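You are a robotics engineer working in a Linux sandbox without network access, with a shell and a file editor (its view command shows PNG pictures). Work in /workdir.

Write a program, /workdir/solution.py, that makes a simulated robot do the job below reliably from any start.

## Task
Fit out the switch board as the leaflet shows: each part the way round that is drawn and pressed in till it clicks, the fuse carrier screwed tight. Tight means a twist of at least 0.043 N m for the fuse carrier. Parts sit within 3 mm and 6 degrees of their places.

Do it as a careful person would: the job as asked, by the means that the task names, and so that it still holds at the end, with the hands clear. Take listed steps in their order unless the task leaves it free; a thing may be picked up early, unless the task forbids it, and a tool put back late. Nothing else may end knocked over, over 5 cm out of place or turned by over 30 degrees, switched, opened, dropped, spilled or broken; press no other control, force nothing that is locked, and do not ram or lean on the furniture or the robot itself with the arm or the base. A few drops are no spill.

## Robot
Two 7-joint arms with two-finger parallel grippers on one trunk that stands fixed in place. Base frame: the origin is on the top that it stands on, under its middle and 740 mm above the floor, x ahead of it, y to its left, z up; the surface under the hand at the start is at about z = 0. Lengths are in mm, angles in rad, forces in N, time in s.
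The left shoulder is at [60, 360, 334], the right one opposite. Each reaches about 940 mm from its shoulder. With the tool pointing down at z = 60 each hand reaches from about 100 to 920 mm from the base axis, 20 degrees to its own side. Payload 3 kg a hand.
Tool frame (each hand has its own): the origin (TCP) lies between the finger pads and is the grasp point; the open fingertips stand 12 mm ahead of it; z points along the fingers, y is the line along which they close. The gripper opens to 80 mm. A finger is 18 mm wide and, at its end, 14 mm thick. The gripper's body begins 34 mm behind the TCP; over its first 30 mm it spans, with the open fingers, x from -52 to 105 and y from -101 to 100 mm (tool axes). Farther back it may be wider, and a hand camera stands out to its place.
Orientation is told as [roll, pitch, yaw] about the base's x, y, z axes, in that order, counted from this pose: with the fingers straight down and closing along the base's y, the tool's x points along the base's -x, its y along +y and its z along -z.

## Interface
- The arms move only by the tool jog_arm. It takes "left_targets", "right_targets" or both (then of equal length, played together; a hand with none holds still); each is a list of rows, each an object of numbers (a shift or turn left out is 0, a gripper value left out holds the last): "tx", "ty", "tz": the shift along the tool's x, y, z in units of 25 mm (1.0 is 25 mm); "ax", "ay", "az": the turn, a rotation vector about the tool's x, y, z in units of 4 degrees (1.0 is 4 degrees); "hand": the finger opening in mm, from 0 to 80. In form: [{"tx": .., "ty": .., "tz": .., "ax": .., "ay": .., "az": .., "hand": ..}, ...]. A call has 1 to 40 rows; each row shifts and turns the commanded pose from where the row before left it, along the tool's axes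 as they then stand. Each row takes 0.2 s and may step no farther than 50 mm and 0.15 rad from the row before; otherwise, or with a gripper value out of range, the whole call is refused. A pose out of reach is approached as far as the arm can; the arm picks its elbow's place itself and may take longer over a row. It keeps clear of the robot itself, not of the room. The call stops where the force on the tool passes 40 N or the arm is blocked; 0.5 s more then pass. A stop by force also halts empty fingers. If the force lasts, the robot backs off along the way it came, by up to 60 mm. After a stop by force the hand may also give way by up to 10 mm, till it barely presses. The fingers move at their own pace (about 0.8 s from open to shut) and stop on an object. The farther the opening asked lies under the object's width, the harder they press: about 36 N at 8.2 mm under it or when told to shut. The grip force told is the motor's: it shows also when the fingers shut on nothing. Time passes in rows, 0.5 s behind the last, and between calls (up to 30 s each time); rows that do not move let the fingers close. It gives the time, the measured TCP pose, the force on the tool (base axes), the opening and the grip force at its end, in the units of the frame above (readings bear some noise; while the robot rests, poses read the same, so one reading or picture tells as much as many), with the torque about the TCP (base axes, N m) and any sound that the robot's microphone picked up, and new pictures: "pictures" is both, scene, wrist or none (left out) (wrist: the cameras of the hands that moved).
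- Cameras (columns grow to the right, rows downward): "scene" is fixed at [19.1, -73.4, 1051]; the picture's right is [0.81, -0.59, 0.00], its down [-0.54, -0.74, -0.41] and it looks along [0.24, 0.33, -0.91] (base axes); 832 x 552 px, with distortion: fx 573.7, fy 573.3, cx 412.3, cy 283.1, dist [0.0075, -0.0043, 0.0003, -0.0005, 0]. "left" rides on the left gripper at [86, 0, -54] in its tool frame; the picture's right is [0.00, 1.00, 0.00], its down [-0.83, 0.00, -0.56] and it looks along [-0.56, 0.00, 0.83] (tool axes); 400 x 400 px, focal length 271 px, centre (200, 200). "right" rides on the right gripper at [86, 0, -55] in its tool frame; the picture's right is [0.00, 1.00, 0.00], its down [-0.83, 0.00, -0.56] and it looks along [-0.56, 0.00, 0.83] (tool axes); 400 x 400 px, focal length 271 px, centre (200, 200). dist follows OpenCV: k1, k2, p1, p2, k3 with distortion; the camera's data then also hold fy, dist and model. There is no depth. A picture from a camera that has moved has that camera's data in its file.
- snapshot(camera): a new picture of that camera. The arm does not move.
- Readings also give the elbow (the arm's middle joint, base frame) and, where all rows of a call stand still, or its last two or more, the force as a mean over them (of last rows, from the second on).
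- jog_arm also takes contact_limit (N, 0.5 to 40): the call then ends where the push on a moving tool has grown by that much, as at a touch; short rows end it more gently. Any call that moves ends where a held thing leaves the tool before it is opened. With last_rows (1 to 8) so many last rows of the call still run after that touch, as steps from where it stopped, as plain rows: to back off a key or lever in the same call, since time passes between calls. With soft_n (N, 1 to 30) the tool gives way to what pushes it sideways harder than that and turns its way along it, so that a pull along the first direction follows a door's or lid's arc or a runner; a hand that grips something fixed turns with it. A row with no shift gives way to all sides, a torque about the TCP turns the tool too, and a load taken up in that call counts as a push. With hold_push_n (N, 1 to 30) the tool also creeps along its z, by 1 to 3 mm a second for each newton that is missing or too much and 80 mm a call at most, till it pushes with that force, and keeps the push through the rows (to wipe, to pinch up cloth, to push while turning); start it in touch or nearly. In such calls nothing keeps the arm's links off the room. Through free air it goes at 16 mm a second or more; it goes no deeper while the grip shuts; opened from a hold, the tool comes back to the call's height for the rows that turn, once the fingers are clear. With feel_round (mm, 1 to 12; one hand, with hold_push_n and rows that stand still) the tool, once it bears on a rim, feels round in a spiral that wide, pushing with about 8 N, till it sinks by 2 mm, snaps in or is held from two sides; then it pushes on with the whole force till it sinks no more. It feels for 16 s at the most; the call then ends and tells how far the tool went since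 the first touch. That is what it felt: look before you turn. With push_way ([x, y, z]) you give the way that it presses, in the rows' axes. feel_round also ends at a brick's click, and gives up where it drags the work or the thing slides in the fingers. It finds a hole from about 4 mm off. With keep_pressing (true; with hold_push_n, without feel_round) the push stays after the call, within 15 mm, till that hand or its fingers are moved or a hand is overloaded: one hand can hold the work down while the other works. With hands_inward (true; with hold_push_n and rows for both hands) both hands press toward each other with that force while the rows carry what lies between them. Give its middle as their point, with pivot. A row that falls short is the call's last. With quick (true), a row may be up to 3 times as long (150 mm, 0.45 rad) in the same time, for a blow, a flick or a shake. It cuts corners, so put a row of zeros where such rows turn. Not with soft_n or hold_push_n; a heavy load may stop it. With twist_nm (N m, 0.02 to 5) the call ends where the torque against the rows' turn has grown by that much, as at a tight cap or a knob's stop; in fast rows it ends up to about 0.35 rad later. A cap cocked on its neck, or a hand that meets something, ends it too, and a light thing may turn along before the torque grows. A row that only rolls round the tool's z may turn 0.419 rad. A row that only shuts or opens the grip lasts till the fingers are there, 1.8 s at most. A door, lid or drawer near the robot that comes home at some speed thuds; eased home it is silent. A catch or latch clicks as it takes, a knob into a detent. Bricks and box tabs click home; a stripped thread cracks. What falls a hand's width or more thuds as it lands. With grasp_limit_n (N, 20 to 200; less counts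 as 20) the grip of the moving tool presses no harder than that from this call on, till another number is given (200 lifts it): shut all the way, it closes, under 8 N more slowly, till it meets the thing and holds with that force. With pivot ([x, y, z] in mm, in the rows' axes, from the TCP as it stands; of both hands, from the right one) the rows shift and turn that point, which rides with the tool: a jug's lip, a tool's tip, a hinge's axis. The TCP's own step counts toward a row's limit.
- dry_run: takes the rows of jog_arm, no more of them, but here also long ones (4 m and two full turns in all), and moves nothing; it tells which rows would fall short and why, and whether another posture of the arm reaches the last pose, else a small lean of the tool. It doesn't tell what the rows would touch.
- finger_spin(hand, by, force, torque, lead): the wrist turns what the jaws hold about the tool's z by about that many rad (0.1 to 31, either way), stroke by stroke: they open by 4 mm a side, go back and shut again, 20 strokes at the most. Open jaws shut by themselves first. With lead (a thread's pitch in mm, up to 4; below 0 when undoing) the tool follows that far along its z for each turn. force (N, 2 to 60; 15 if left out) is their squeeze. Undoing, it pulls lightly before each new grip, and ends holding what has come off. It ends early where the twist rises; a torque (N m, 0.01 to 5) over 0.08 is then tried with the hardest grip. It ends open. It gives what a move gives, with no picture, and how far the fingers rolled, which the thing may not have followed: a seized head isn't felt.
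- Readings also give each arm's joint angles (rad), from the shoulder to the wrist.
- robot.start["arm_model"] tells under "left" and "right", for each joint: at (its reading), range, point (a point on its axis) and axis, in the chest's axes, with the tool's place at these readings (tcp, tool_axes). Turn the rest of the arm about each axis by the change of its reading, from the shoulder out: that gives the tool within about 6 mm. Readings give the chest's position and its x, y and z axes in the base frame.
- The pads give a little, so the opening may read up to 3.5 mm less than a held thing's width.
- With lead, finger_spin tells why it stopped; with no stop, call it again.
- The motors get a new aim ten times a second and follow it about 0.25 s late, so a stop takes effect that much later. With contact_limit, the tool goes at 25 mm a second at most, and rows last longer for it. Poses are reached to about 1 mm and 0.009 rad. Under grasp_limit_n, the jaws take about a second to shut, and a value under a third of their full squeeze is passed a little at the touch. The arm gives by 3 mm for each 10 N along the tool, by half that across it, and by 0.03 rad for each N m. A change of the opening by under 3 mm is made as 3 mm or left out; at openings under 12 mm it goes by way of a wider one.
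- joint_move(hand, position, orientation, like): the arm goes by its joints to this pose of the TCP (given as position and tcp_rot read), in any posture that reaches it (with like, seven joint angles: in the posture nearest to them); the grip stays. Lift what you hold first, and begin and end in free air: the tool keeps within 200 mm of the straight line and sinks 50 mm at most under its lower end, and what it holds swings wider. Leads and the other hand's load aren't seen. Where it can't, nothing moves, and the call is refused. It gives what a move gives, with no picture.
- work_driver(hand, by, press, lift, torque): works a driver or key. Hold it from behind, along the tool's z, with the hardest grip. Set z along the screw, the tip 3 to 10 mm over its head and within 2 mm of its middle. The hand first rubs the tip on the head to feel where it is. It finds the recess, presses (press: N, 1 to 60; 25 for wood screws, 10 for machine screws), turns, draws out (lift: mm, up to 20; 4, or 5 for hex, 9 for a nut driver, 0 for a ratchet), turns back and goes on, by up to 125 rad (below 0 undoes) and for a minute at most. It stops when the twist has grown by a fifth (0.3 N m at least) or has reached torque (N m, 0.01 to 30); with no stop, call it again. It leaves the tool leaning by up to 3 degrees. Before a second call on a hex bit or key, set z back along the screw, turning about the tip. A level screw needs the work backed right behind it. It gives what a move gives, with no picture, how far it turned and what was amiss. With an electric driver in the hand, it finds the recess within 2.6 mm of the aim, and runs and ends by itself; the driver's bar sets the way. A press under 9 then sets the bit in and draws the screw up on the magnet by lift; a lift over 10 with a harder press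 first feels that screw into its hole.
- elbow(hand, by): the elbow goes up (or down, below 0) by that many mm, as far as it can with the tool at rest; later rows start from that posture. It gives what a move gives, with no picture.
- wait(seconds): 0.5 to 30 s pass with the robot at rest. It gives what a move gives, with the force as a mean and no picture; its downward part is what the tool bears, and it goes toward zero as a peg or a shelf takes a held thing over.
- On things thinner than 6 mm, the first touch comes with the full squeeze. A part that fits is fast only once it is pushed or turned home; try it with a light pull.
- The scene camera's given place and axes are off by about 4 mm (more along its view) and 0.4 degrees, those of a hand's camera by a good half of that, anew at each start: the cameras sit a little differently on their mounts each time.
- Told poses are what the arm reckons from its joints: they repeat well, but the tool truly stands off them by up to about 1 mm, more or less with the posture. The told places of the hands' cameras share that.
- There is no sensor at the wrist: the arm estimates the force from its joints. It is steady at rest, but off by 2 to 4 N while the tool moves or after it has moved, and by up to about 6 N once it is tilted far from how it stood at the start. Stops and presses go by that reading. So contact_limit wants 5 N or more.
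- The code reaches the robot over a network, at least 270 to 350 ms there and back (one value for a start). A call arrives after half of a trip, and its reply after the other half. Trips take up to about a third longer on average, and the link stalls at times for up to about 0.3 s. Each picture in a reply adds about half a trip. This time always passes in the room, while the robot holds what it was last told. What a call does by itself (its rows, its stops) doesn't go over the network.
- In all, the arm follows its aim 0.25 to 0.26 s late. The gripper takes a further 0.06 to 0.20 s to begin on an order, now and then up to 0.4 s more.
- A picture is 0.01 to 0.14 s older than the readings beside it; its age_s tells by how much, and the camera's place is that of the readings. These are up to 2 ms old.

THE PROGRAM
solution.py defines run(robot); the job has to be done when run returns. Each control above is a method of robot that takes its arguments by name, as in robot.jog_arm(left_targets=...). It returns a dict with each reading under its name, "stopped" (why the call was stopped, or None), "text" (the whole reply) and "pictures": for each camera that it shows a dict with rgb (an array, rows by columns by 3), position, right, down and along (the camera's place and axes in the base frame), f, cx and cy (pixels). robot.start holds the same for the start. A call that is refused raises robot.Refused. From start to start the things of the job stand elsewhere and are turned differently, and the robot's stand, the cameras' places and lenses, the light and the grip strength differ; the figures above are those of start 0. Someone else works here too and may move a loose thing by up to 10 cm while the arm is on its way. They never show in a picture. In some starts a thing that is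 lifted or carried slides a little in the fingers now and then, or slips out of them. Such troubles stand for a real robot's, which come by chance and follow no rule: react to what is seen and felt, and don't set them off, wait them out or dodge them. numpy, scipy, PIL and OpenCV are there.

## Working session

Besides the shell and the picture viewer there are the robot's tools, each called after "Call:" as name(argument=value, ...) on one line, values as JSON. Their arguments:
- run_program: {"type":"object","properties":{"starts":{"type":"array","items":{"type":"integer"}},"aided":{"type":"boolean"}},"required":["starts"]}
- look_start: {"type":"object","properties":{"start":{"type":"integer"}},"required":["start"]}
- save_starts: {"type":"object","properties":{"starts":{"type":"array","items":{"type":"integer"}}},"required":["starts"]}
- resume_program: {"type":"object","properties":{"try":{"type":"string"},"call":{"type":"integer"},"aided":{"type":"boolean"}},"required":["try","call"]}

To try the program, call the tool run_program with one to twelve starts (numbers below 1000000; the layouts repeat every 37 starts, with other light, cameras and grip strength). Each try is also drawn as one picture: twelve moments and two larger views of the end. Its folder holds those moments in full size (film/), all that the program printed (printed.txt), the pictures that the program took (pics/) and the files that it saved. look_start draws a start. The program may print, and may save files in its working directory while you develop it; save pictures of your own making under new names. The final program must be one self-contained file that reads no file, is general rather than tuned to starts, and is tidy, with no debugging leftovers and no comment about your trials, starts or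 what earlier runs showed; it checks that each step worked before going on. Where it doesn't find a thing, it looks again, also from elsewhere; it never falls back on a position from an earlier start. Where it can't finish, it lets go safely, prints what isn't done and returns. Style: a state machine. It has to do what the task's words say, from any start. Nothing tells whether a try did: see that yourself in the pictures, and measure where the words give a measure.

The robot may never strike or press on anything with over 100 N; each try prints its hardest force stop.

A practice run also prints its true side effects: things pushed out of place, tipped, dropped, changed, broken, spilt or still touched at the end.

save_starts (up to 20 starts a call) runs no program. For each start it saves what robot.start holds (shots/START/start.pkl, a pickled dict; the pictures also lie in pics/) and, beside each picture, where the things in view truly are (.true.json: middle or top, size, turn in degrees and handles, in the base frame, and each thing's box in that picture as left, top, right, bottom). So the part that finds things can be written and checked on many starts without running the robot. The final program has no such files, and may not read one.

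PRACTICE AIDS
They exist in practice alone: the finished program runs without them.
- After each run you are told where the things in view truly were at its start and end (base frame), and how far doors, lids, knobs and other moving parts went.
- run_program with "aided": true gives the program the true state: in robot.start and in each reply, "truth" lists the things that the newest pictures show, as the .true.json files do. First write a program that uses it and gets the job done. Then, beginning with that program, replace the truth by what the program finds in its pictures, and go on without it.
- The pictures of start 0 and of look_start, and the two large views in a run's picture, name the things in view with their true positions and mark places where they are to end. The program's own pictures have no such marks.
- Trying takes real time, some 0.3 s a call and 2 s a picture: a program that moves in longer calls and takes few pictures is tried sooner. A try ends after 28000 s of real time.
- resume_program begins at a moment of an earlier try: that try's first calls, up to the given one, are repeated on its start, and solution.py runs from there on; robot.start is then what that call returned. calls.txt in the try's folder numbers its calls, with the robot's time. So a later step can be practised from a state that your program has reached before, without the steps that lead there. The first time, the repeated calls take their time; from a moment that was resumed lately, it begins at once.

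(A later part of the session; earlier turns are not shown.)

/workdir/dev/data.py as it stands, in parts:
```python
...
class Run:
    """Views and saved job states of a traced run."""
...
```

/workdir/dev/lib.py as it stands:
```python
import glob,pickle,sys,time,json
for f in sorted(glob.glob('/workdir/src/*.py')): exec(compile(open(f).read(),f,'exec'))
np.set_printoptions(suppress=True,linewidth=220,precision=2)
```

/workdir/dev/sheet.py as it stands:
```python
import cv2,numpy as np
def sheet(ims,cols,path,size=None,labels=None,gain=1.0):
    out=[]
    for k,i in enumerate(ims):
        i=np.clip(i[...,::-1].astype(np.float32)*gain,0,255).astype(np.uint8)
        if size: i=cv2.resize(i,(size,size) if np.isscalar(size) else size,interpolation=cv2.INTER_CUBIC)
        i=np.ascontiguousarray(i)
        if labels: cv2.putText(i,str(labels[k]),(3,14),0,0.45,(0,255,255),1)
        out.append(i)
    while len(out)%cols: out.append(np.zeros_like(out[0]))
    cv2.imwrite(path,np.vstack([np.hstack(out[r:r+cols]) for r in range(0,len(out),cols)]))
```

```bash
cd /workdir; cat src/50_job.py; cat dev/trace.py dev/mk.py dev/show.py dev/ed.py dev/data.py
```

```text
# ----------------------------------------------------------------------------
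# The job
# ----------------------------------------------------------------------------

State = enum.Enum("State", "RISE SURVEY CHOOSE FETCH HAND_OVER SET_DOWN INSERT PRESS SCREW VERIFY "
                           "RECOVER LOOK_AROUND FINISH END")

TOURS = {"right": [(360, -230, 0), (360, 0, 0), (240, -10, 180), (330, -200, 180)],
         "left": [(360, 210, 0), (360, 440, 0), (360, 670, 0), (330, 700, 180), (370, 480, 180), (350, 240, 180),
                  (240, 130, 180)]}
PUSH = 29.0
TIGHT = 0.043
PATIENCE = 12


class Job:
    """The state machine. Each state is a method that gives the next state."""

    def __init__(self, robot):
        readings = dict(robot.start)
        chest = frame(*readings["chest axes"], readings["chest position"])
        arms = {name: Kinematics(readings["arm_model"][name], chest) for name in TOURS}
        self.room = Room([arm.shoulder for arm in arms.values()], readings["pictures"]["scene"]["position"])
        self.hands = [Hand(name, arm, robot, readings, self.room) for name, arm in arms.items()]
        for hand, partner in zip(self.hands, self.hands[::-1]):
            hand.partner = partner
        self.planner = Planner(self.room, self.hands)
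        self.steps, self.fitted = leaflet_steps(), []
        self.base = self.target = self.way = self.seat = self.purpose = self.worker = self.setback = self.rest = None
        self.setbacks = self.surveys = 0

    def work(self):
        state = State.RISE
        while state is not State.END:
            try:
                state = getattr(self, state.name.lower())()
            except Setback as setback:
                print(f"{state.name}: {setback}")
                self.setbacks += 1
                self.setback = setback
                state = State.END if state is State.FINISH else State.RECOVER

    @property
    def step(self):
        return self.steps[0]

    @property
    def holder(self):
        return next((hand for hand in self.hands if hand.load is not None), None)

    def go(self, hand, posture, pose):
        """Takes a hand to a pose, with the other arm out of its way."""
        self.worker = hand
        hand.partner.park()
        hand.travel(posture, pose)

    # Finding things

    def rise(self):
        for hand in self.hands:
            hand.slide(raised(hand.pose, 100), 40)
        return State.SURVEY

    def survey(self):
        views = []
        for hand in self.hands:
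            own = []
            for x, y, heading in TOURS[hand.name]:
                poses = np.array([shift(x + dx, y, 245 + dz) @ turn(Z, (heading + 50 * self.surveys + yaw) * DEG) @ DOWN
                                  for dx, dz in ((0, 0), (-40, 0), (40, 0), (0, 50)) for yaw in (0, -25, 25)])
                costs, postures = hand.reach(poses[:, None], hand.balls(), wanted=20)
                best = (costs + np.arange(len(poses)) / 4).argmin()
                own += self.look_from(costs[best], hand, postures[best], poses[best])
            if hand.bench is None:
                calibrate(hand, own)
            views += own
        self.surveys += 1
        self.find_big_parts(views)
        if self.room.edge is None:
            self.room.chart_furniture(views)
        self.room.clutter = self.find_small_parts(views)
        return State.CHOOSE

    def look_around(self):
        views, hands = [], [self.holder] if self.holder else self.hands
        for yaw in (0, 120, 240):
            side = turn(Z, (yaw + 50 * self.setbacks) * DEG)[:3, 0]
            views += self.look_from(*self.planner.viewpoint(hands, self.setback.place * (1, 1, 0), (190, 240), side))
        if views:
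            self.find_big_parts(views)
        if views and not self.holder:
            self.find_small_parts(views)
        return State.CHOOSE

    def look_from(self, cost, hand, posture, pose):
        """The picture from a pose, in a list that is empty if there is no way there."""
        try:
            if np.isfinite(cost):
                self.go(hand, posture, pose)
                return [hand.behind_load(hand.look())]
        except Setback as setback:
            if setback.place is not None:
                raise
        return []

    def find_big_parts(self, views):
        things = self.room.things
        if self.fitted:
            pose = find_plate(self.base.shape, views, BOX_HEIGHT + PLATE_THICK)
            self.base.pose = self.base.pose if pose is None else pose
            return
        found = {"back box": find_box(views)}
        if not self.holder:
            found["grid plate"] = find_plate(SHAPES["grid plate"], views, PLATE_THICK + RIM)
        for kind, pose in found.items():
            if pose is not None:
                things[:] = [thing for thing in things if thing.kind != kind] + [Thing(kind, pose)]
        self.base = next((thing for thing in things if thing.kind == "back box"), None)

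    def find_small_parts(self, views):
        """Drops the parts that are gone from their places and looks for all that are missing."""
        for thing in list(self.room.things):
            near = self.room.in_sight(thing.middle, views, 3)
            if thing.kind in SMALL_PARTS and near and not thing.follow(near, 0.2):
                self.room.things.remove(thing)
        known = self.room.things + [hand.load for hand in self.hands if hand.load] + [step for step, _ in self.fitted]
        missing = collections.Counter(SMALL_PARTS) - collections.Counter(thing.kind for thing in known)
        return self.room.chart_parts(views, list(missing.elements()))

    # Deciding

    def choose(self):
        if not self.steps:
            return State.FINISH
        if self.base is None:
            raise Missing("the back box is not in sight")
        if self.holder:
            return self.purpose
        parts = [thing for thing in self.room.things if thing.kind == self.step.kind]
        if not parts:
            raise Missing(f"no {self.step.kind} is in sight")
        self.way = min(self.planner.direct(self.step, self.base.pose, thing, [thing.pose])[0] for thing in parts)
        if self.way.cost > 6:
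            self.way = min(self.way, *[self.planner.detour(self.step, self.base.pose, thing) for thing in parts])
        if not np.isfinite(self.way.cost):
            raise Setback(f"neither hand can take the {self.step.kind}", parts[0].middle)
        return State.FETCH

    # Handling

    def fetch(self):
        _, thing, hand, grip, width, posture, purpose = self.way
        planned = thing.pose @ inv(grip)
        self.go(hand, posture, approach(planned)[0])
        hand.set_fingers(min(width + SPARE, OPEN))
        for distance in (HOVER / 3, 0.0):
            view = hand.look()
            if not thing.follow([view], 0.45):
                raise Setback(f"the {thing.kind} has moved", thing.middle)
            if thing.pose[2, 2] > 0.9:
                self.room.read_face(thing, view)
            goal = thing.pose @ inv(grip)
            if thing.kind != self.step.kind or gap(goal, planned) > 6 or norm(twist(goal, planned)[3:]) > 0.15:
                hand.slide(approach(planned)[0])
                return State.CHOOSE
            hand.ease(goal @ shift(z=-distance), f"the {thing.kind}")
        hand.snags.append(posture)
        hand.close_on(thing, width)
        hand.snags.pop()
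        self.room.things.remove(thing)
        self.rest, self.purpose = thing.pose, purpose
        hand.slide(approach(goal)[0])
        hand.check_load()
        return State.CHOOSE

    def hand_over(self):
        giver, taker, thing = self.holder, self.holder.partner, self.holder.load
        taking, width = taking_grip(thing.kind, giver.grip)
        cost, giving, posture, pose = self.planner.meeting(giver, thing.kind, giver.grip, taking)
        if not np.isfinite(cost):
            self.purpose = State.SET_DOWN
            raise Setback("the hands have no room to meet")
        self.go(giver, giving, pose @ inv(giver.grip))
        giver.measure_grip(giver.look())
        thing.pose = giver.pose @ giver.grip
        self.worker = taker
        taker.set_fingers(min(width + 18, OPEN))
        taker.travel(posture, approach(thing.pose @ inv(taking))[0])
        for distance in (HOVER / 3, 0.0):
            giver.check_load()
            thing.pose, _ = fit(thing.shape, thing.pose, [taker.look()], (2, 1, 2, 0.01, 0.06, 0.01), giver.pose,
                                backdrop=None)
            taker.ease(thing.pose @ inv(taking) @ shift(z=-distance), f"the {thing.kind}")
        taker.close_on(thing, width)
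        giver.let_go(22)
        giver.withdraw(HOVER)
        taker.check_load()
        taker.measure_grip(taker.look())
        self.rest = np.eye(4)
        fits = abs(taker.grip[1, 1]) > 0.9 or thing.kind == "fuse carrier"
        self.purpose = State.INSERT if fits and thing.kind == self.step.kind else State.SET_DOWN
        return State.CHOOSE

    def set_down(self):
        hand, thing = self.holder, self.holder.load
        step = next(step for step in self.steps if step.kind == thing.kind)
        poses, later = self.planner.resting_poses(step, self.base.pose, thing, self.rest)
        costs, postures = self.planner.grasp_costs(hand, thing, poses, [hand.grip] * len(poses), hand.opening)
        best = (costs + np.minimum(later, 30)).argmin()
        if not np.isfinite(costs[best]):
            raise Setback(f"there is no room to set the {thing.kind} down")
        self.go(hand, postures[best], approach(poses[best] @ inv(hand.grip))[0])
        hand.measure_grip(hand.look())
        goal = poses[best] @ inv(hand.grip)
        if hand.slide(goal @ shift(z=-4), 4.0, contact_limit=TOUCH):
            hand.slide(raised(goal, -3), 1.5, contact_limit=5)
        self.room.things.append(hand.let_go())
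        thing.pose = rested(thing.shape, poses[best], thing.middle)
        hand.slide(approach(goal)[0])
        return State.CHOOSE

    # Fitting

    def insert(self):
        hand, step = self.holder, self.step
        cost, posture, self.seat = self.planner.seating(hand, step, self.base.pose, hand.grip)
        if not np.isfinite(cost):
            return State.SET_DOWN

        def aim(height):
            return self.base.pose @ self.seat @ shift(z=height) @ inv(hand.grip)

        planned = aim(HOVER)
        self.go(hand, posture, planned)
        for height in (step.depth + 15, step.depth + 2):
            view = hand.look()
            if not hand.measure_grip(view):
                self.purpose = State.SET_DOWN
                raise Setback(f"the {step.kind} sits badly in the fingers")
            hidden = step.kind == "grid plate" and gap(view.tool, planned) > 20
            if not hidden and not self.base.follow([hand.behind_load(view)], 0.5):
                raise Setback("the board has moved", self.base.middle)
            if hand.load.kind != step.kind or norm(twist(aim(HOVER), planned)[3:]) > 0.5:
                self.purpose = State.INSERT if hand.load.kind == step.kind else State.SET_DOWN
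                hand.slide(planned)
                return State.CHOOSE
            hand.ease(aim(height), "the seat")
        hand.settle(aim(height))
        hand.sounds = ""
        hand.slide(aim(0), 3.0, contact_limit=TOUCH + 1)
        print("   entered", twist(hand.pose, aim(0)))
        if twist(hand.pose, aim(0))[2] > step.depth - 5:
            hand.press(10, steps=4)
            print("   nudged", twist(hand.pose, aim(0)))
        if twist(hand.pose, aim(0))[2] > step.depth - 4:
            hand.jog([{}] * 3, hold_push_n=10.0, feel_round=3.5)
            print("   felt", twist(hand.pose, aim(0)))
        hand.check_load()
        if twist(hand.pose, aim(0))[2] > step.depth - 4:
            raise Setback(f"the {step.kind} did not enter its seat")
        if step.kind == "fuse carrier":
            return State.SCREW
        hand.press(PUSH)
        print("   pressed", twist(hand.pose, aim(0)), hand.sounds)
        hand.let_go(8)
        hand.withdraw(HOVER)
        return State.VERIFY if hand.snapped else State.PRESS

    def press(self):
        return State.VERIFY

    def screw(self):
        return State.END

    def verify(self):
        step = self.steps.pop(0)
        self.fitted.append((step, self.seat))
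        if step.kind == "grid plate":
            self.base.kind, self.base.pose = step.kind, self.base.pose @ self.seat
        self.base.shape = board(self.fitted)
        self.setbacks = 0
        return State.CHOOSE

    # Trouble

    def recover(self):
        if self.setbacks > PATIENCE:
            return State.FINISH
        hand = self.worker
        if hand is not None and hand.pose[2, 3] < 170:
            hand.withdraw(50)
        if isinstance(self.setback, Missing) or self.setbacks % 5 == 0 and not self.holder:
            return State.SURVEY
        return State.CHOOSE if self.setback.place is None else State.LOOK_AROUND

    def finish(self):
        for step in self.steps:
            print(f"Not done: the {step.kind} is not fitted.")
        for hand in self.hands:
            hand.park()
        return State.END


def run(robot):
    Job(robot).work()


# ---- development tracing ----
import pickle, io, base64, zlib, time, traceback
np.set_printoptions(suppress=True, linewidth=200, precision=2)
G = globals()
class _P(pickle.Pickler):
    def persistent_id(s, o):
        if isinstance(o, _R): return 'robot'
        if isinstance(o, State): return 'state ' + o.name
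        if isinstance(o, type) and G.get(o.__name__) is o: return 'cls ' + o.__name__
        if isinstance(o, Shape):
            for k, v in SHAPES.items():
                if v is o: return 'shape ' + k
        if isinstance(o, dict) and 'rgb' in o: return 'none'
class _U(pickle.Unpickler):
    robot = None
    def persistent_load(s, p):
        a, _, b = p.partition(' ')
        return {'robot': lambda: s.robot, 'state': lambda: State[b], 'cls': lambda: G[b], 'shape': lambda: SHAPES[b], 'none': lambda: None}[a]()
def dumps(o):
    f = io.BytesIO(); _P(f).dump(o); return zlib.compress(f.getvalue())
def loads(b, robot=None):
    u = _U(io.BytesIO(zlib.decompress(b))); u.robot = robot; return u.load()
class _R:
    def __init__(s, robot): s.r, s.n, s.start, s.Refused, s.truth, s.state, s.looks, s.saves, s.clock = robot, 0, robot.start, robot.Refused, None, '', [], {}, 0
    def __getattr__(s, name):
        def call(**kw):
            r = getattr(s.r, name)(**kw)
            s.n += 1
            s.truth = r.get('truth'); s.clock = r.get('clock', s.clock)
            if name == 'joint_move' and abs(np.array(r[kw['hand'] + '_joint angles']) - kw['like']).max() > 0.25: print('   #%d POSTURE' % s.n, np.array(kw['like']), r[kw['hand'] + '_joint angles'])
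            if name != 'snapshot':
                odd = {k: v for k, v in r.items() if 'joints allow' not in k and not k.startswith('stopped') and k not in ('text', 'stops so far', 'pictures', 'truth', 'clock', 'stopped') and not k.startswith(('left_', 'right_', 'chest', 'stopped in'))}
                if odd or r.get('stopped') or 'hold_push_n' in kw or name not in ('jog_arm', 'joint_move'):
                    h = kw.get('hand') or ('left' if 'left_targets' in kw else 'right')
                    print('   #%d' % s.n, name, str(r.get('stopped'))[:90], odd, 'F', r.get(h + '_force'), 'w', r.get(h + '_gripper_width'))
            return r
        return call
def true_near(robot, p):
    T = [t for t in robot.truth or [] if norm(np.array(t['centre']) - p) < 25]
    return [(t['name'], (np.array(t['centre']) - p).round(1).tolist(), t['yaw'], t.get('tilt')) for t in T]
def install(job, R):
    look, follow, grip = Hand.look, Thing.follow, Hand.measure_grip
    def _look(h):
        v = look(h)
        R.looks.append(dict(n=R.n, hand=h.name, state=R.state, pose=h.pose, opening=h.opening, mount=h.mount, bench=h.bench, truth=R.truth,
                            load=h.load and h.load.kind, grip=h.grip, step=job.steps and job.steps[0].kind, done=len(job.fitted)))
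        return v
    def _follow(t, views, *a, **k):
        p = t.pose; n0 = len(FITS); ok = follow(t, views, *a, **k); d = twist(p, t.pose)
        if R.state in ('FETCH', 'INSERT', 'VERIFY', 'PRESS') or not ok: print('   #%d follow' % R.n, t.kind, ok, np.array(FITS[n0:]), (t.pose - p)[:3, 3], '%.1f' % (norm(d[3:]) / DEG), true_near(R, t.middle) if VERBOSE else '')
        return ok
    def _grip(h, *a, **k):
        p = h.grip; n0 = len(FITS); r = grip(h, *a, **k); d = twist(np.eye(4), h.grip @ inv(p))
        print('   #%d grip' % R.n, np.array(FITS[n0:] if len(FITS) - n0 < 4 else [FITS[n0], max(FITS[n0:]), FITS[-1]]), (h.grip - p)[:3, 3], d[3:] / DEG)
        return r
    f0, t0 = G['fit'], G['tell_apart']
    def _fit(*a, **k):
        r = f0(*a, **k); FITS.append(r[1]); return r
    def _tell(*a, **k):
        r = t0(*a, **k); FITS.append(-max(x[1] for x in r.values())); return r
    G['fit'], G['tell_apart'] = _fit, _tell
    Hand.look, Thing.follow, Hand.measure_grip = _look, _follow, _grip
    for st in State:
        if st is State.END: continue
        def wrap(fn, st=st):
            def go(self):
                R.state = st.name; R.saves[R.n, st.name] = dumps(self); c = time.process_time(); n0 = len(FITS)
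                if st is not State.CHOOSE: print('#%d %.0fs %s %s' % (R.n, R.clock, st.name, self.steps[0].kind if self.steps else ''))
                if STOP and (st.name, len(self.fitted)) == STOP: return State.END
                out = fn(self)
                if st is State.CHOOSE and out is State.FETCH:
                    w = self.way; print('   way %.1f' % w.cost, w.thing.kind, w.thing.middle.round(), w.hand.name, w.purpose.name, 'cpu %.1f' % (time.process_time() - c))
                if st is State.HAND_OVER: print('   fits', np.array(FITS[n0:]))
                if st in (State.SURVEY, State.LOOK_AROUND):
                    print('   things', '; '.join('%s%s %d,%d' % (t.kind, '!' if t.sure else '', *t.middle[:2]) for t in self.room.things), 'clutter', len(self.room.clutter))
                return out
            return go
        setattr(Job, st.name.lower(), wrap(getattr(Job, st.name.lower())))
FITS, VERBOSE = [], True
def Job_fresh(job, R): return [Hand(h.name, h.arm, R, h.readings, job.room).parked for h in job.hands]
def run(robot):
    R = _R(robot)
    if RESUME:
        R.n, first, blob = RESUME
        job = loads(base64.b64decode(blob), R); job.hands[0].readings.update(robot.start)
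        for h, f in zip(job.hands, Job_fresh(job, R)): h.parked = f
    else:
        job, first = Job(R), 'RISE'
    install(job, R)
    if first != 'RISE': Job.rise = lambda self: State[first]
    try:
        HOOK(job, R) if HOOK else job.work()
    except Exception:
        traceback.print_exc(); print(traceback.format_exc()[-900:])
    finally:
        R.saves[R.n, 'LAST'] = dumps(job)
        pickle.dump((R.looks, R.saves), open('log.pkl', 'wb'))
        print('END #%d %.0fs fitted %d cpu %.0f' % (R.n, R.clock, len(job.fitted), time.process_time()))
"""mk.py [stop=STATE,n] [resume=run,call,STATE] [hook=file]"""
import sys,glob,pickle,base64
a=dict(x.split('=') for x in sys.argv[1:])
s=''.join(open(f).read() for f in sorted(glob.glob('/workdir/src/*.py')))+open('/workdir/dev/trace.py').read()
stop=a.get('stop'); s+='STOP = %r\n'%((stop.split(',')[0],int(stop.split(',')[1])) if stop else None,)
res=None
if 'resume' in a:
    run,n,st=a['resume'].split(','); saves=pickle.load(open(glob.glob(f'/workdir/runs/{run}*/log.pkl')[0],'rb'))[1]
    res=(int(n),st,base64.b64encode(saves[int(n),st]).decode())
s+='RESUME = %r\nHOOK = None\n'%(res,)
if 'hook' in a: s+=open(a['hook']).read()
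open('/workdir/solution.py','w').write(s); compile(s,'solution.py','exec')
"""show.py run [from [to]] : condensed trace; -v for all lines"""
import sys,glob,re
v='-v' in sys.argv; a=[x for x in sys.argv[1:] if x!='-v']
lo=int(a[1]) if len(a)>1 else 0; hi=int(a[2]) if len(a)>2 else 1e9
for f in sorted(glob.glob(f'/workdir/runs/{a[0]}*/printed.txt')):
    print('==',f.split('/')[-2]); n=0; out=[]; seq=[]
    for l in open(f):
        l=l.rstrip(); m=re.match(r'\s*#(\d+)',l); n=int(m[1]) if m else n
        if not lo<=n<=hi: continue
        if v: out.append(re.sub(r' +',' ',re.sub(r'\[\(.*','',l))[:190]); continue
        m=re.match(r'#\d+ \d+s (\w+) ?(.*)',l)
        if m: seq.append(m[1][0]+m[1][1].lower()+(':'+m[2].split()[-1][:4] if m[1]=='VERIFY' and m[2] else '')); continue
        odd=not l.startswith(' ') or 'POSTURE' in l or 'passed its limit' in l or ('False' in l and 'follow' in l) or 'out of reach' in l or 'felt' in l or ('pressed' in l and 'snap' not in l) or 'left the' in l or 'NOTE' in l
        if odd:
            if seq: out.append('  '+' '.join(seq)); seq=[]
            out.append('#%d '%n+re.sub(r' +',' ',re.sub(r'\[\(.*','',l))[:170])
    if seq: out.append('  '+' '.join(seq))
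    print('\n'.join(out))
def sub(path, old, new, count=1):
    path='/workdir/src/'+[f for f in __import__('os').listdir('/workdir/src') if f.startswith(path)][0] if '/' not in path else path
    s=open(path).read(); assert old in s,(path,old); open(path,'w').write(s.replace(old,new,count))
def cut(path, start, end, new):
    """replace from start (inclusive) to end (exclusive)"""
    path='/workdir/src/'+[f for f in __import__('os').listdir('/workdir/src') if f.startswith(path)][0]
    s=open(path).read(); i=s.index(start); j=s.index(end,i+1) if end else len(s); open(path,'w').write(s[:i]+new+s[j:])
import pickle,sys; sys.path.insert(0,'dev')
from sheet import *
exec(open('dev/lib.py').read())
exec(open('dev/trace.py').read().split('def true_near')[0])
NM={'socket module':'socket','regulator knob':'knob','wooden back box':'back box'}
def true_pose(t):
    n=NM.get(t['name'],t['name']); sh=SHAPES[n]
    return n,shift(*t['centre'])@turn(Z,t['yaw']*DEG)@turn(Y,-t['tilt']*DEG)@shift(*-sh.middle)
def truths(r): return [true_pose(t) for t in r['truth'] if NM.get(t['name'],t['name']) in SHAPES]
np.set_printoptions(precision=2,suppress=True,linewidth=220)
class H:
    def __init__(s,name): s.name=name; s.mount=np.eye(4); s.bench=np.array([4.4,.25,-.28])
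class Run:
    """Views and saved job states of a traced run."""
    def __init__(s,name):
        s.dir=glob.glob(f'runs/{name}*')[0]; looks,s.saves=pickle.load(open(s.dir+'/log.pkl','rb')); s.looks={r['n']:r for r in looks}
        last=s.job(max(s.saves)[0]); s.hands={h.name:h for h in last.hands}
    def job(s,n,state=None): return loads(s.saves[max(k for k in s.saves if k[0]<=n and state in (None,k[1]))])
    def view(s,n):
        r=s.looks[n]; h=H(r['hand']); h.pose,h.opening=r['pose'],r['opening']; h.mount,h.bench=s.hands[h.name].mount,s.hands[h.name].bench
        f=sorted(glob.glob(f"{s.dir}/pics/*t.png"),key=lambda f:int(f.split('/')[-1].split('_')[0]))[-len(s.looks):][sorted(s.looks).index(n)]; pic=json.load(open(f[:-3]+'json')); pic['rgb']=cv2.imread(f)[...,::-1]
        v=View(h,pic).behind_fingers(); v.raw=pic['rgb']; v.rec=r; return v
def overlay(sh,T,v,size=320,reach=2,backdrop='table',pad=10):
    P,d,w,_=find_edges(sh,T,v,reach,backdrop); px=v.project(P); a=np.clip(v.project(apply(T,sh.corners)),0,400)
    m=(a.min(0)+a.max(0))/2; s=size/(np.ptp(a,axis=0).max()+pad); A=np.array([[s,0,size/2-m[0]*s],[0,s,size/2-m[1]*s]])
    im=cv2.warpAffine(np.uint8(255*(np.clip(v.image,0,255)/255)**.7),A,(size,size),flags=cv2.INTER_CUBIC)
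    for q,dd,ww in zip(px@A[:,:2].T+A[:,2],d,w): cv2.circle(im,tuple(int(round(a)) for a in q),1,(0,255,255) if abs(dd)<.8 and ww>.1 else (255,0,255),-1)
    return im
```

Call:
resume_program(try="014_start0", call=300, aided=true)

```text
start 0: the program ran to its end; ended at 935 s after 145 calls; force stops 3, the hardest at 111 N; side effects: none; picture: runs/015_start0/film.png
truly, at the start (base frame, mm): wooden back box middle [312.0, 211.0, 25.0], turned -82.0 degrees; grid plate middle [419.0, 453.0, 8.0], turned -75.0 degrees; white switch middle [458.0, -55.0, 11.0], turned 30.0 degrees; white switch middle [205.0, 26.0, 11.0], turned 102.0 degrees; white switch middle [185.0, -92.0, 11.0], turned 137.0 degrees; white switch middle [552.0, -16.0, 11.0], turned 38.0 degrees; fan regulator middle [458.0, 170.0, 22.0], turned -100.0 degrees; socket module middle [377.0, 5.0, 16.0], turned -74.0 degrees; red switch middle [108.0, -40.0, 11.0], turned -10.0 degrees; pilot lamp middle [94.0, 231.0, 11.0], turned -98.0 degrees; fuse holder middle [304.0, -101.0, 11.0], turned -95.0 degrees; charging port middle [482.0, 294.0, 11.0], turned 47.0 degrees; fuse carrier middle [233.0, 427.0, 8.0], turned -14.0 degrees; drive middle [382.0, 695.0, 58.0], turned -180.0 degrees; leaflet middle [647.0, 287.0, 133.0], turned -88.0 degrees; fuse stand middle [263.0, 485.0, 12.0], turned -90.0 degrees
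truly, at the end (base frame, mm): wooden back box middle [311.0, 208.0, 25.0], turned -83.0 degrees; grid plate middle [311.0, 208.0, 50.0], turned -82.0 degrees; white switch middle [340.0, 271.0, 55.0], turned -82.0 degrees; white switch middle [349.0, 202.0, 61.0], turned -82.0 degrees; white switch middle [346.0, 225.0, 55.0], turned -82.0 degrees; white switch middle [343.0, 248.0, 55.0], turned -82.0 degrees; fan regulator middle [353.0, 167.0, 59.0], turned -82.0 degrees; socket module middle [267.0, 250.0, 65.0], turned -82.0 degrees; red switch middle [108.0, -40.0, 11.0], turned -10.0 degrees; pilot lamp middle [94.0, 231.0, 11.0], turned -98.0 degrees; fuse holder middle [304.0, -101.0, 11.0], turned -95.0 degrees; charging port middle [482.0, 294.0, 11.0], turned 47.0 degrees; fuse carrier middle [233.0, 427.0, 8.0], turned -14.0 degrees; drive middle [382.0, 695.0, 58.0], turned -180.0 degrees; wireless adaptor middle [276.0, 695.0, 28.0], turned -90.0 degrees; key chart middle [587.0, -410.0, 133.0], turned -90.0 degrees
use stand 226,485; charging port 482,293; pilot lamp 93,232; knob 86,512; fuse carrier 234,427 clutter 11
CHOOSE: neither hand can take the red switch
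#362 706s RECOVER red switch
#362 706s LOOK_AROUND red switch
   things grid plate 310,208; fuse holder 303,-100; red switch 108,-40; fuse stand 226,487; charging port 482,293; pilot lamp 94,233; knob 86,512; fuse carrier 234,427 clutter 11
CHOOSE: neither hand can take the red switch
#370 741s RECOVER red switch
#370 741s LOOK_AROUND red switch
   things grid plate 309,195; fuse holder 303,-101; red switch 108,-39; fuse stand 226,487; charging port 482,293; pilot lamp 94,233; knob 86,512; fuse carrier 234,427 clutter 11
CHOOSE: neither hand can take the red switch
#381 764s RECOVER red switch
#381 764s LOOK_AROUND red switch
   things grid plate 309,195; fuse holder 303,-101; red switch 108,-40; fuse stand 226,487; charging port 482,293; pilot lamp 94,232; knob 86,512; fuse carrier 234,427 clutter 11
CHOOSE: neither hand can take the red switch
#392 796s RECOVER red switch
#392 796s LOOK_AROUND red switch
   #400 follow fuse carrier False [ 0.63 -0.08] [0. 0. 0.] 0.0 [('fuse carrier', [-1.4, -0.7, -0.4], -14.0, 90)]
   things grid plate 326,199; fuse holder 303,-101; red switch 108,-40; fuse stand 227,490; charging port 482,293; pilot lamp 95,231; knob 86,512 clutter 11
CHOOSE: neither hand can take the red switch
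#400 817s RECOVER red switch
#400 817s SURVEY red switch
   things grid plate 310,208; fuse holder 303,-100; red switch 107,-39; fuse stand 226,486; charging port 481,293; pilot lamp 91,232; knob 87,512 clutter 13
CHOOSE: neither hand can take the red switch
#428 882s RECOVER red switch
#428 882s LOOK_AROUND red switch
   things grid plate 324,198; fuse holder 302,-100; red switch 108,-40; fuse stand 226,487; charging port 481,293; pilot lamp 94,232; knob 87,512 clutter 13
CHOOSE: neither hand can take the red switch
#437 913s RECOVER red switch
#437 913s LOOK_AROUND red switch
   things grid plate 324,198; fuse holder 302,-100; red switch 108,-40; fuse stand 226,487; charging port 481,293; pilot lamp 94,232; knob 87,512 clutter 13
CHOOSE: neither hand can take the red switch
#443 925s RECOVER red switch
#443 925s FINISH red switch
Not done: the red switch is not fitted.
Not done: the pilot lamp is not fitted.
Not done: the fuse holder is not fitted.
Not done: the charging port is not fitted.
Not done: the fuse carrier is not fitted.
Not done: the knob is not fitted.
END #445 934s fitted 7 cpu 66
```

View /workdir/start0/pics/000_scene.png

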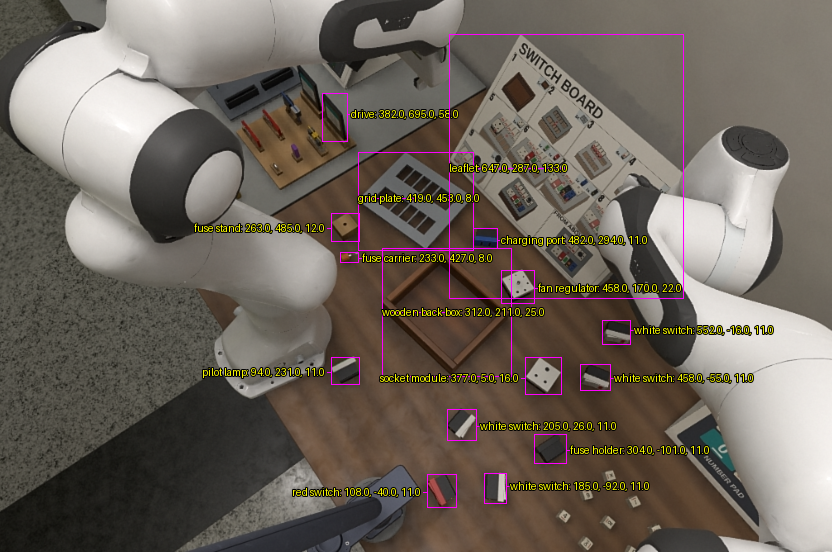

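```bash
cd /workdir; python3 dev/show.py 014 0 300 | cut -c1-200 | head -60; python3 dev/show.py 015 300 330 -v | head -30
```

```text
== 014_start0
  Ri Su Fe In
#36  #36 joint_move stopped (left hand): the force on the tool passed its limit at 111 N (the readings are fro {'stopped (left hand)': 'the force on the tool passed its limit
#36 INSERT: the left arm was stopped: stopped (left hand): the force on the tool passed its limit at 111 N (the readings are from after the stop); the commanded pose is now t
  Re Lo
#43  #43 follow fan regulator False [0.23 0. ] [0. 0. 0.] 0.0 
#43  #43 follow pilot lamp False [ 0.89 -0.28] [0. 0. 0.] 0.0 
#43  #43 follow charging port False [ 0. -0.08] [0. 0. 0.] 0.0 
  In
#54  #54 jog_arm stopped in row 1 (left hand): the force on the tool passed its limit at 100 N (the reading {'heard': 'snap'} F [-0.5, -1.0, -4.1] w 33.1
#56  #56 jog_arm stopped in row 1 (left hand): the force on the tool passed its limit at 45 N (the readings {} F [-0.8, 0.2, 0.4] w 43.2
  Ve:plat Fe Ha In
#87  felt [ 0.59 -0.06 5.87 0. 0. 0. ]
  Ve:swit Fe Ha In Ve:swit Fe Ha
#147 HAND_OVER: the left arm refused a move: it found no way there; nothing moved
  Re Ha In Ve:swit Fe Ha In Ve:swit
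#216 CHOOSE: neither hand can take the fan regulator
  Re Lo
#217 LOOK_AROUND: the right arm refused a move: it found no way there; nothing moved
  Re Su
#242  #242 follow fuse stand False [0.13 0.19] [0. 0. 0.] 0.0 []
#242  #242 follow fuse carrier False [ 0.64 -0.26] [0. 0. 0.] 0.0 
#242  #242 follow fan regulator False [0.12 0.9 ] [0. 0. 0.] 0.0 []
#242  #242 follow pilot lamp False [0.09 0.53] [0. 0. 0.] 0.0 []
  Fe Se Fe In
#273  felt [-2.74 -4.5 1.32 0. 0. 0.01]
  Ve:regu Fe In
#286 INSERT: the right arm refused a move: it found no way there; nothing moved
  Re In Ve:sock Fe
== 015_start0
#300 0s RECOVER red switch
#301 561s LOOK_AROUND red switch
 things grid plate 306,209; fuse holder 304,-101; red switch 108,-40; knob 87,510; fuse stand 226,485; charging port 482,294; pilot lamp 94,233 clutter 17
CHOOSE: neither hand can take the red switch
#314 593s RECOVER red switch
#314 593s LOOK_AROUND red switch
 things grid plate 306,209; fuse holder 304,-101; red switch 108,-40; knob 87,510; fuse stand 226,485; charging port 482,294; pilot lamp 94,232 clutter 17
CHOOSE: neither hand can take the red switch
#320 606s RECOVER red switch
#320 606s LOOK_AROUND red switch
 things grid plate 306,209; fuse holder 304,-101; red switch 108,-39; knob 87,510; fuse stand 226,485; charging port 482,294; pilot lamp 94,233 clutter 17
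CHOOSE: neither hand can take the red switch
#326 619s RECOVER red switch
#326 619s LOOK_AROUND red switch
 things grid plate 326,199; fuse holder 303,-101; red switch 108,-40; knob 87,510; fuse stand 227,487; charging port 482,294; pilot lamp 95,232 clutter 17
CHOOSE: neither hand can take the red switch
```

View /workdir/runs/015_start0/film.png

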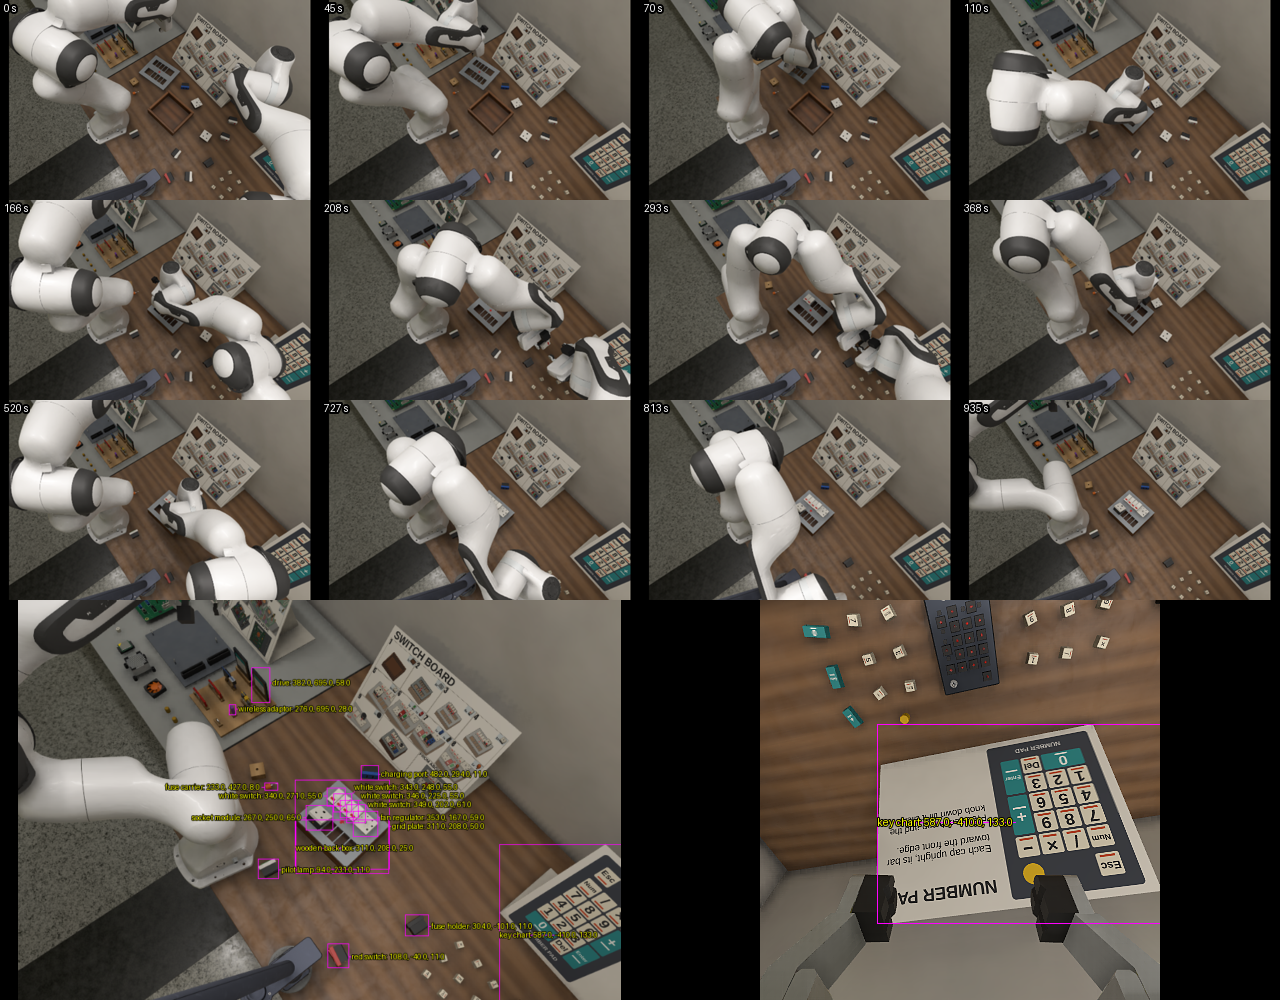

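```bash
cd /workdir; python3 dev/show.py 014 195 216 -v | cut -c1-170; python3 dev/show.py 014 286 300 -v | cut -c1-170; python3 - <<'E'
exec(open('dev/data.py').read())
R=Run('014')
for n in sorted(R.looks)[-14:]:
    r=R.looks[n]; print(n,r['state'],[(t['name'][:8],np.round(t['centre']).tolist()) for t in (r['truth'] or []) if t['centre'][2]>40 and t['name'].split()[0] in('white','socket','fan')])
E
ls runs/015_start0; tail -5 runs/015_start0/calls.txt | cut -c1-200
```

```text
== 014_start0
 #199 grip [ 0.77 -0.3 ] [-0.18 -0.21 -0.03] [ 0.19 -0.2 0.11]
 fits [ 0.81 0.8 0.76 0.77 -0.3 ]
#199 361s INSERT white switch
 #202 grip [ 0.75 -0.72] [ 0.12 0.23 -0.31] [0.03 0.39 0.08]
 #202 follow grid plate True [0.88] [ 0.47 0.25 -0.12] 0.2 
 #204 grip [ 0.73 -0.67] [ 0.38 -0.36 -0.11] [ 0.08 0.11 -0.02]
 #204 follow grid plate True [0.81] [-0.17 0.07 0.03] 0.1 
 #208 jog_arm stopped in row 8 (left hand): the force on the tool changed by as much as was asked; the c {} F [-0.1, 0.3, 1.6] w 45.1
 entered [0.46 0.14 6.27 0. 0. 0. ]
 #213 jog_arm None {'heard': 'snap'} F [-3.7, 3.3, 18.4] w 45.1
 pressed [ 0.23 0.2 1.27 0. -0. 0. ] snap
#216 389s VERIFY white switch
CHOOSE: neither hand can take the fan regulator
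#216 389s RECOVER fan regulator
== 014_start0
#286 544s INSERT socket
INSERT: the right arm refused a move: it found no way there; nothing moved
#287 546s RECOVER socket
#288 549s INSERT socket
 #290 grip [ 0.59 -0.65] [ 1.64 -0.8 -0.89] [-0.17 0.89 -0.1 ]
 #290 follow grid plate True [0.63] [-4.15 -1.98 -0.15] 0.1 
 #292 grip [ 0.66 -0.64] [-0.35 -0.3 0.44] [-0.1 -0.44 -0.18]
 #292 follow grid plate True [0.57] [ 0.16 -0.17 0.07] 0.1 
 entered [-0.62 0.38 1.71 0. 0. -0.01]
 #297 jog_arm None {'heard': 'snap'} F [-2.2, -6.2, 18.4] w 45.1
 pressed [-0.54 0.38 0.51 0.01 -0. -0. ] snap
#300 566s VERIFY socket
 way 3.0 red switch [107. -40. 11.] left SET_DOWN cpu 0.3
#300 566s FETCH red switch
681 FETCH [('white sw', [333.0, 273.0, 55.0]), ('white sw', [344.0, 203.0, 55.0]), ('white sw', [340.0, 227.0, 55.0]), ('white sw', [337.0, 250.0, 55.0]), ('fan regu', [349.0, 169.0, 58.0]), ('socket m', [262.0, 250.0, 52.0])]
687 SURVEY [('white sw', [333.0, 273.0, 55.0]), ('white sw', [344.0, 203.0, 55.0]), ('white sw', [340.0, 227.0, 55.0]), ('white sw', [337.0, 250.0, 55.0]), ('fan regu', [349.0, 169.0, 58.0]), ('socket m', [262.0, 250.0, 52.0])]
689 SURVEY [('white sw', [333.0, 273.0, 55.0]), ('white sw', [344.0, 203.0, 55.0]), ('white sw', [340.0, 227.0, 55.0]), ('white sw', [337.0, 250.0, 55.0]), ('fan regu', [349.0, 169.0, 58.0]), ('socket m', [262.0, 250.0, 52.0])]
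691 SURVEY [('white sw', [333.0, 273.0, 55.0]), ('white sw', [344.0, 203.0, 55.0]), ('white sw', [340.0, 227.0, 55.0]), ('white sw', [337.0, 250.0, 55.0]), ('fan regu', [349.0, 169.0, 58.0]), ('socket m', [262.0, 250.0, 52.0])]
693 SURVEY [('white sw', [333.0, 273.0, 55.0]), ('white sw', [344.0, 203.0, 55.0]), ('white sw', [340.0, 227.0, 55.0]), ('white sw', [337.0, 250.0, 55.0]), ('fan regu', [349.0, 169.0, 58.0]), ('socket m', [262.0, 250.0, 52.0])]
696 SURVEY [('white sw', [333.0, 273.0, 55.0]), ('white sw', [344.0, 203.0, 55.0]), ('white sw', [340.0, 227.0, 55.0]), ('white sw', [337.0, 250.0, 55.0]), ('fan regu', [349.0, 169.0, 58.0]), ('socket m', [262.0, 250.0, 52.0])]
698 SURVEY [('white sw', [333.0, 273.0, 55.0]), ('white sw', [344.0, 203.0, 55.0]), ('white sw', [340.0, 227.0, 55.0]), ('white sw', [337.0, 250.0, 55.0]), ('fan regu', [349.0, 169.0, 58.0]), ('socket m', [262.0, 250.0, 52.0])]
700 SURVEY [('white sw', [333.0, 273.0, 55.0]), ('white sw', [344.0, 203.0, 55.0]), ('white sw', [340.0, 227.0, 55.0]), ('white sw', [337.0, 250.0, 55.0]), ('fan regu', [349.0, 169.0, 58.0]), ('socket m', [262.0, 250.0, 52.0])]
702 SURVEY [('white sw', [333.0, 273.0, 55.0]), ('white sw', [344.0, 203.0, 55.0]), ('white sw', [340.0, 227.0, 55.0]), ('white sw', [337.0, 250.0, 55.0]), ('fan regu', [349.0, 169.0, 58.0]), ('socket m', [262.0, 250.0, 52.0])]
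704 SURVEY [('white sw', [333.0, 273.0, 55.0]), ('white sw', [344.0, 203.0, 55.0]), ('white sw', [340.0, 227.0, 55.0]), ('white sw', [337.0, 250.0, 55.0]), ('fan regu', [349.0, 169.0, 58.0]), ('socket m', [262.0, 250.0, 52.0])]
706 SURVEY [('white sw', [333.0, 273.0, 55.0]), ('white sw', [344.0, 203.0, 55.0]), ('white sw', [340.0, 227.0, 55.0]), ('white sw', [337.0, 250.0, 55.0]), ('fan regu', [349.0, 169.0, 58.0]), ('socket m', [262.0, 250.0, 52.0])]
708 SURVEY [('white sw', [333.0, 273.0, 55.0]), ('white sw', [344.0, 203.0, 55.0]), ('white sw', [340.0, 227.0, 55.0]), ('white sw', [337.0, 250.0, 55.0]), ('fan regu', [349.0, 169.0, 58.0]), ('socket m', [262.0, 250.0, 52.0])]
711 FETCH [('white sw', [333.0, 273.0, 55.0]), ('white sw', [344.0, 203.0, 55.0]), ('white sw', [340.0, 227.0, 55.0]), ('white sw', [337.0, 250.0, 55.0]), ('fan regu', [349.0, 169.0, 58.0]), ('socket m', [262.0, 250.0, 52.0])]
713 FETCH [('white sw', [333.0, 273.0, 55.0]), ('white sw', [344.0, 203.0, 55.0]), ('white sw', [340.0, 227.0, 55.0]), ('white sw', [337.0, 250.0, 55.0]), ('fan regu', [349.0, 169.0, 58.0]), ('socket m', [262.0, 250.0, 52.0])]
calls.txt
film
film.png
log.pkl
pics
printed.txt
solution.py
441 922.2 s snapshot
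442 924.7 s joint_move
443 925.0 s snapshot
444 931.7 s joint_move
445 934.4 s joint_move
```

```bash
cd /workdir; ls runs | tr '\n' ' '; echo; ls shots/0 shots/0/pics; python3 - <<'E'
import json,glob,collections
for s in range(25):
    T={}
    for f in glob.glob(f'shots/{s}/pics/*.true.json'):
        d=json.load(open(f)); d=d if isinstance(d,list) else d.get('things',d)
        for t in d: T[(t['name'],tuple(round(x) for x in t.get('centre',t.get('middle',(0,0,0)))))]=t
    c=collections.Counter(k[0] for k in T)
    want=collections.Counter(['white switch']*4+['fan regulator','socket module','red switch','pilot lamp','fuse holder','charging port','fuse carrier','regulator knob','fuse stand','wooden back box','grid plate'])
    print(s,list((want-c).elements()))
E
cat dev/lib.py dev/sheet.py
```

```text
002_start1 004_start1 005_start1 006_start1 007_start1 008_start1 009_start0 009_start11 009_start15 009_start2 009_start5 009_start6 010_start0 011_start0 012_start0 013_start0 014_start0 015_start0 
shots/0:
pics
start.pkl

shots/0/pics:
000_left.json
000_left.png
000_left.true.json
000_right.json
000_right.png
000_right.true.json
000_scene.json
000_scene.png
000_scene.true.json
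0 ['regulator knob']
1 ['fuse stand']
2 []
3 []
4 ['fuse stand']
5 ['fuse stand']
6 ['white switch', 'fuse stand']
7 ['fuse stand']
8 ['fuse stand']
9 ['fuse carrier']
10 []
11 ['fuse stand']
12 ['fuse stand']
13 ['fuse stand']
14 ['fuse stand']
15 ['fuse carrier']
16 ['fuse stand']
17 []
18 []
19 ['fuse stand']
20 ['fuse stand']
21 ['fuse stand']
22 ['white switch', 'pilot lamp']
23 []
24 ['fuse stand']
import glob,pickle,sys,time,json
for f in sorted(glob.glob('/workdir/src/*.py')): exec(compile(open(f).read(),f,'exec'))
np.set_printoptions(suppress=True,linewidth=220,precision=2)
import cv2,numpy as np
def sheet(ims,cols,path,size=None,labels=None,gain=1.0):
    out=[]
    for k,i in enumerate(ims):
        i=np.clip(i[...,::-1].astype(np.float32)*gain,0,255).astype(np.uint8)
        if size: i=cv2.resize(i,(size,size) if np.isscalar(size) else size,interpolation=cv2.INTER_CUBIC)
        i=np.ascontiguousarray(i)
        if labels: cv2.putText(i,str(labels[k]),(3,14),0,0.45,(0,255,255),1)
        out.append(i)
    while len(out)%cols: out.append(np.zeros_like(out[0]))
    cv2.imwrite(path,np.vstack([np.hstack(out[r:r+cols]) for r in range(0,len(out),cols)]))
```

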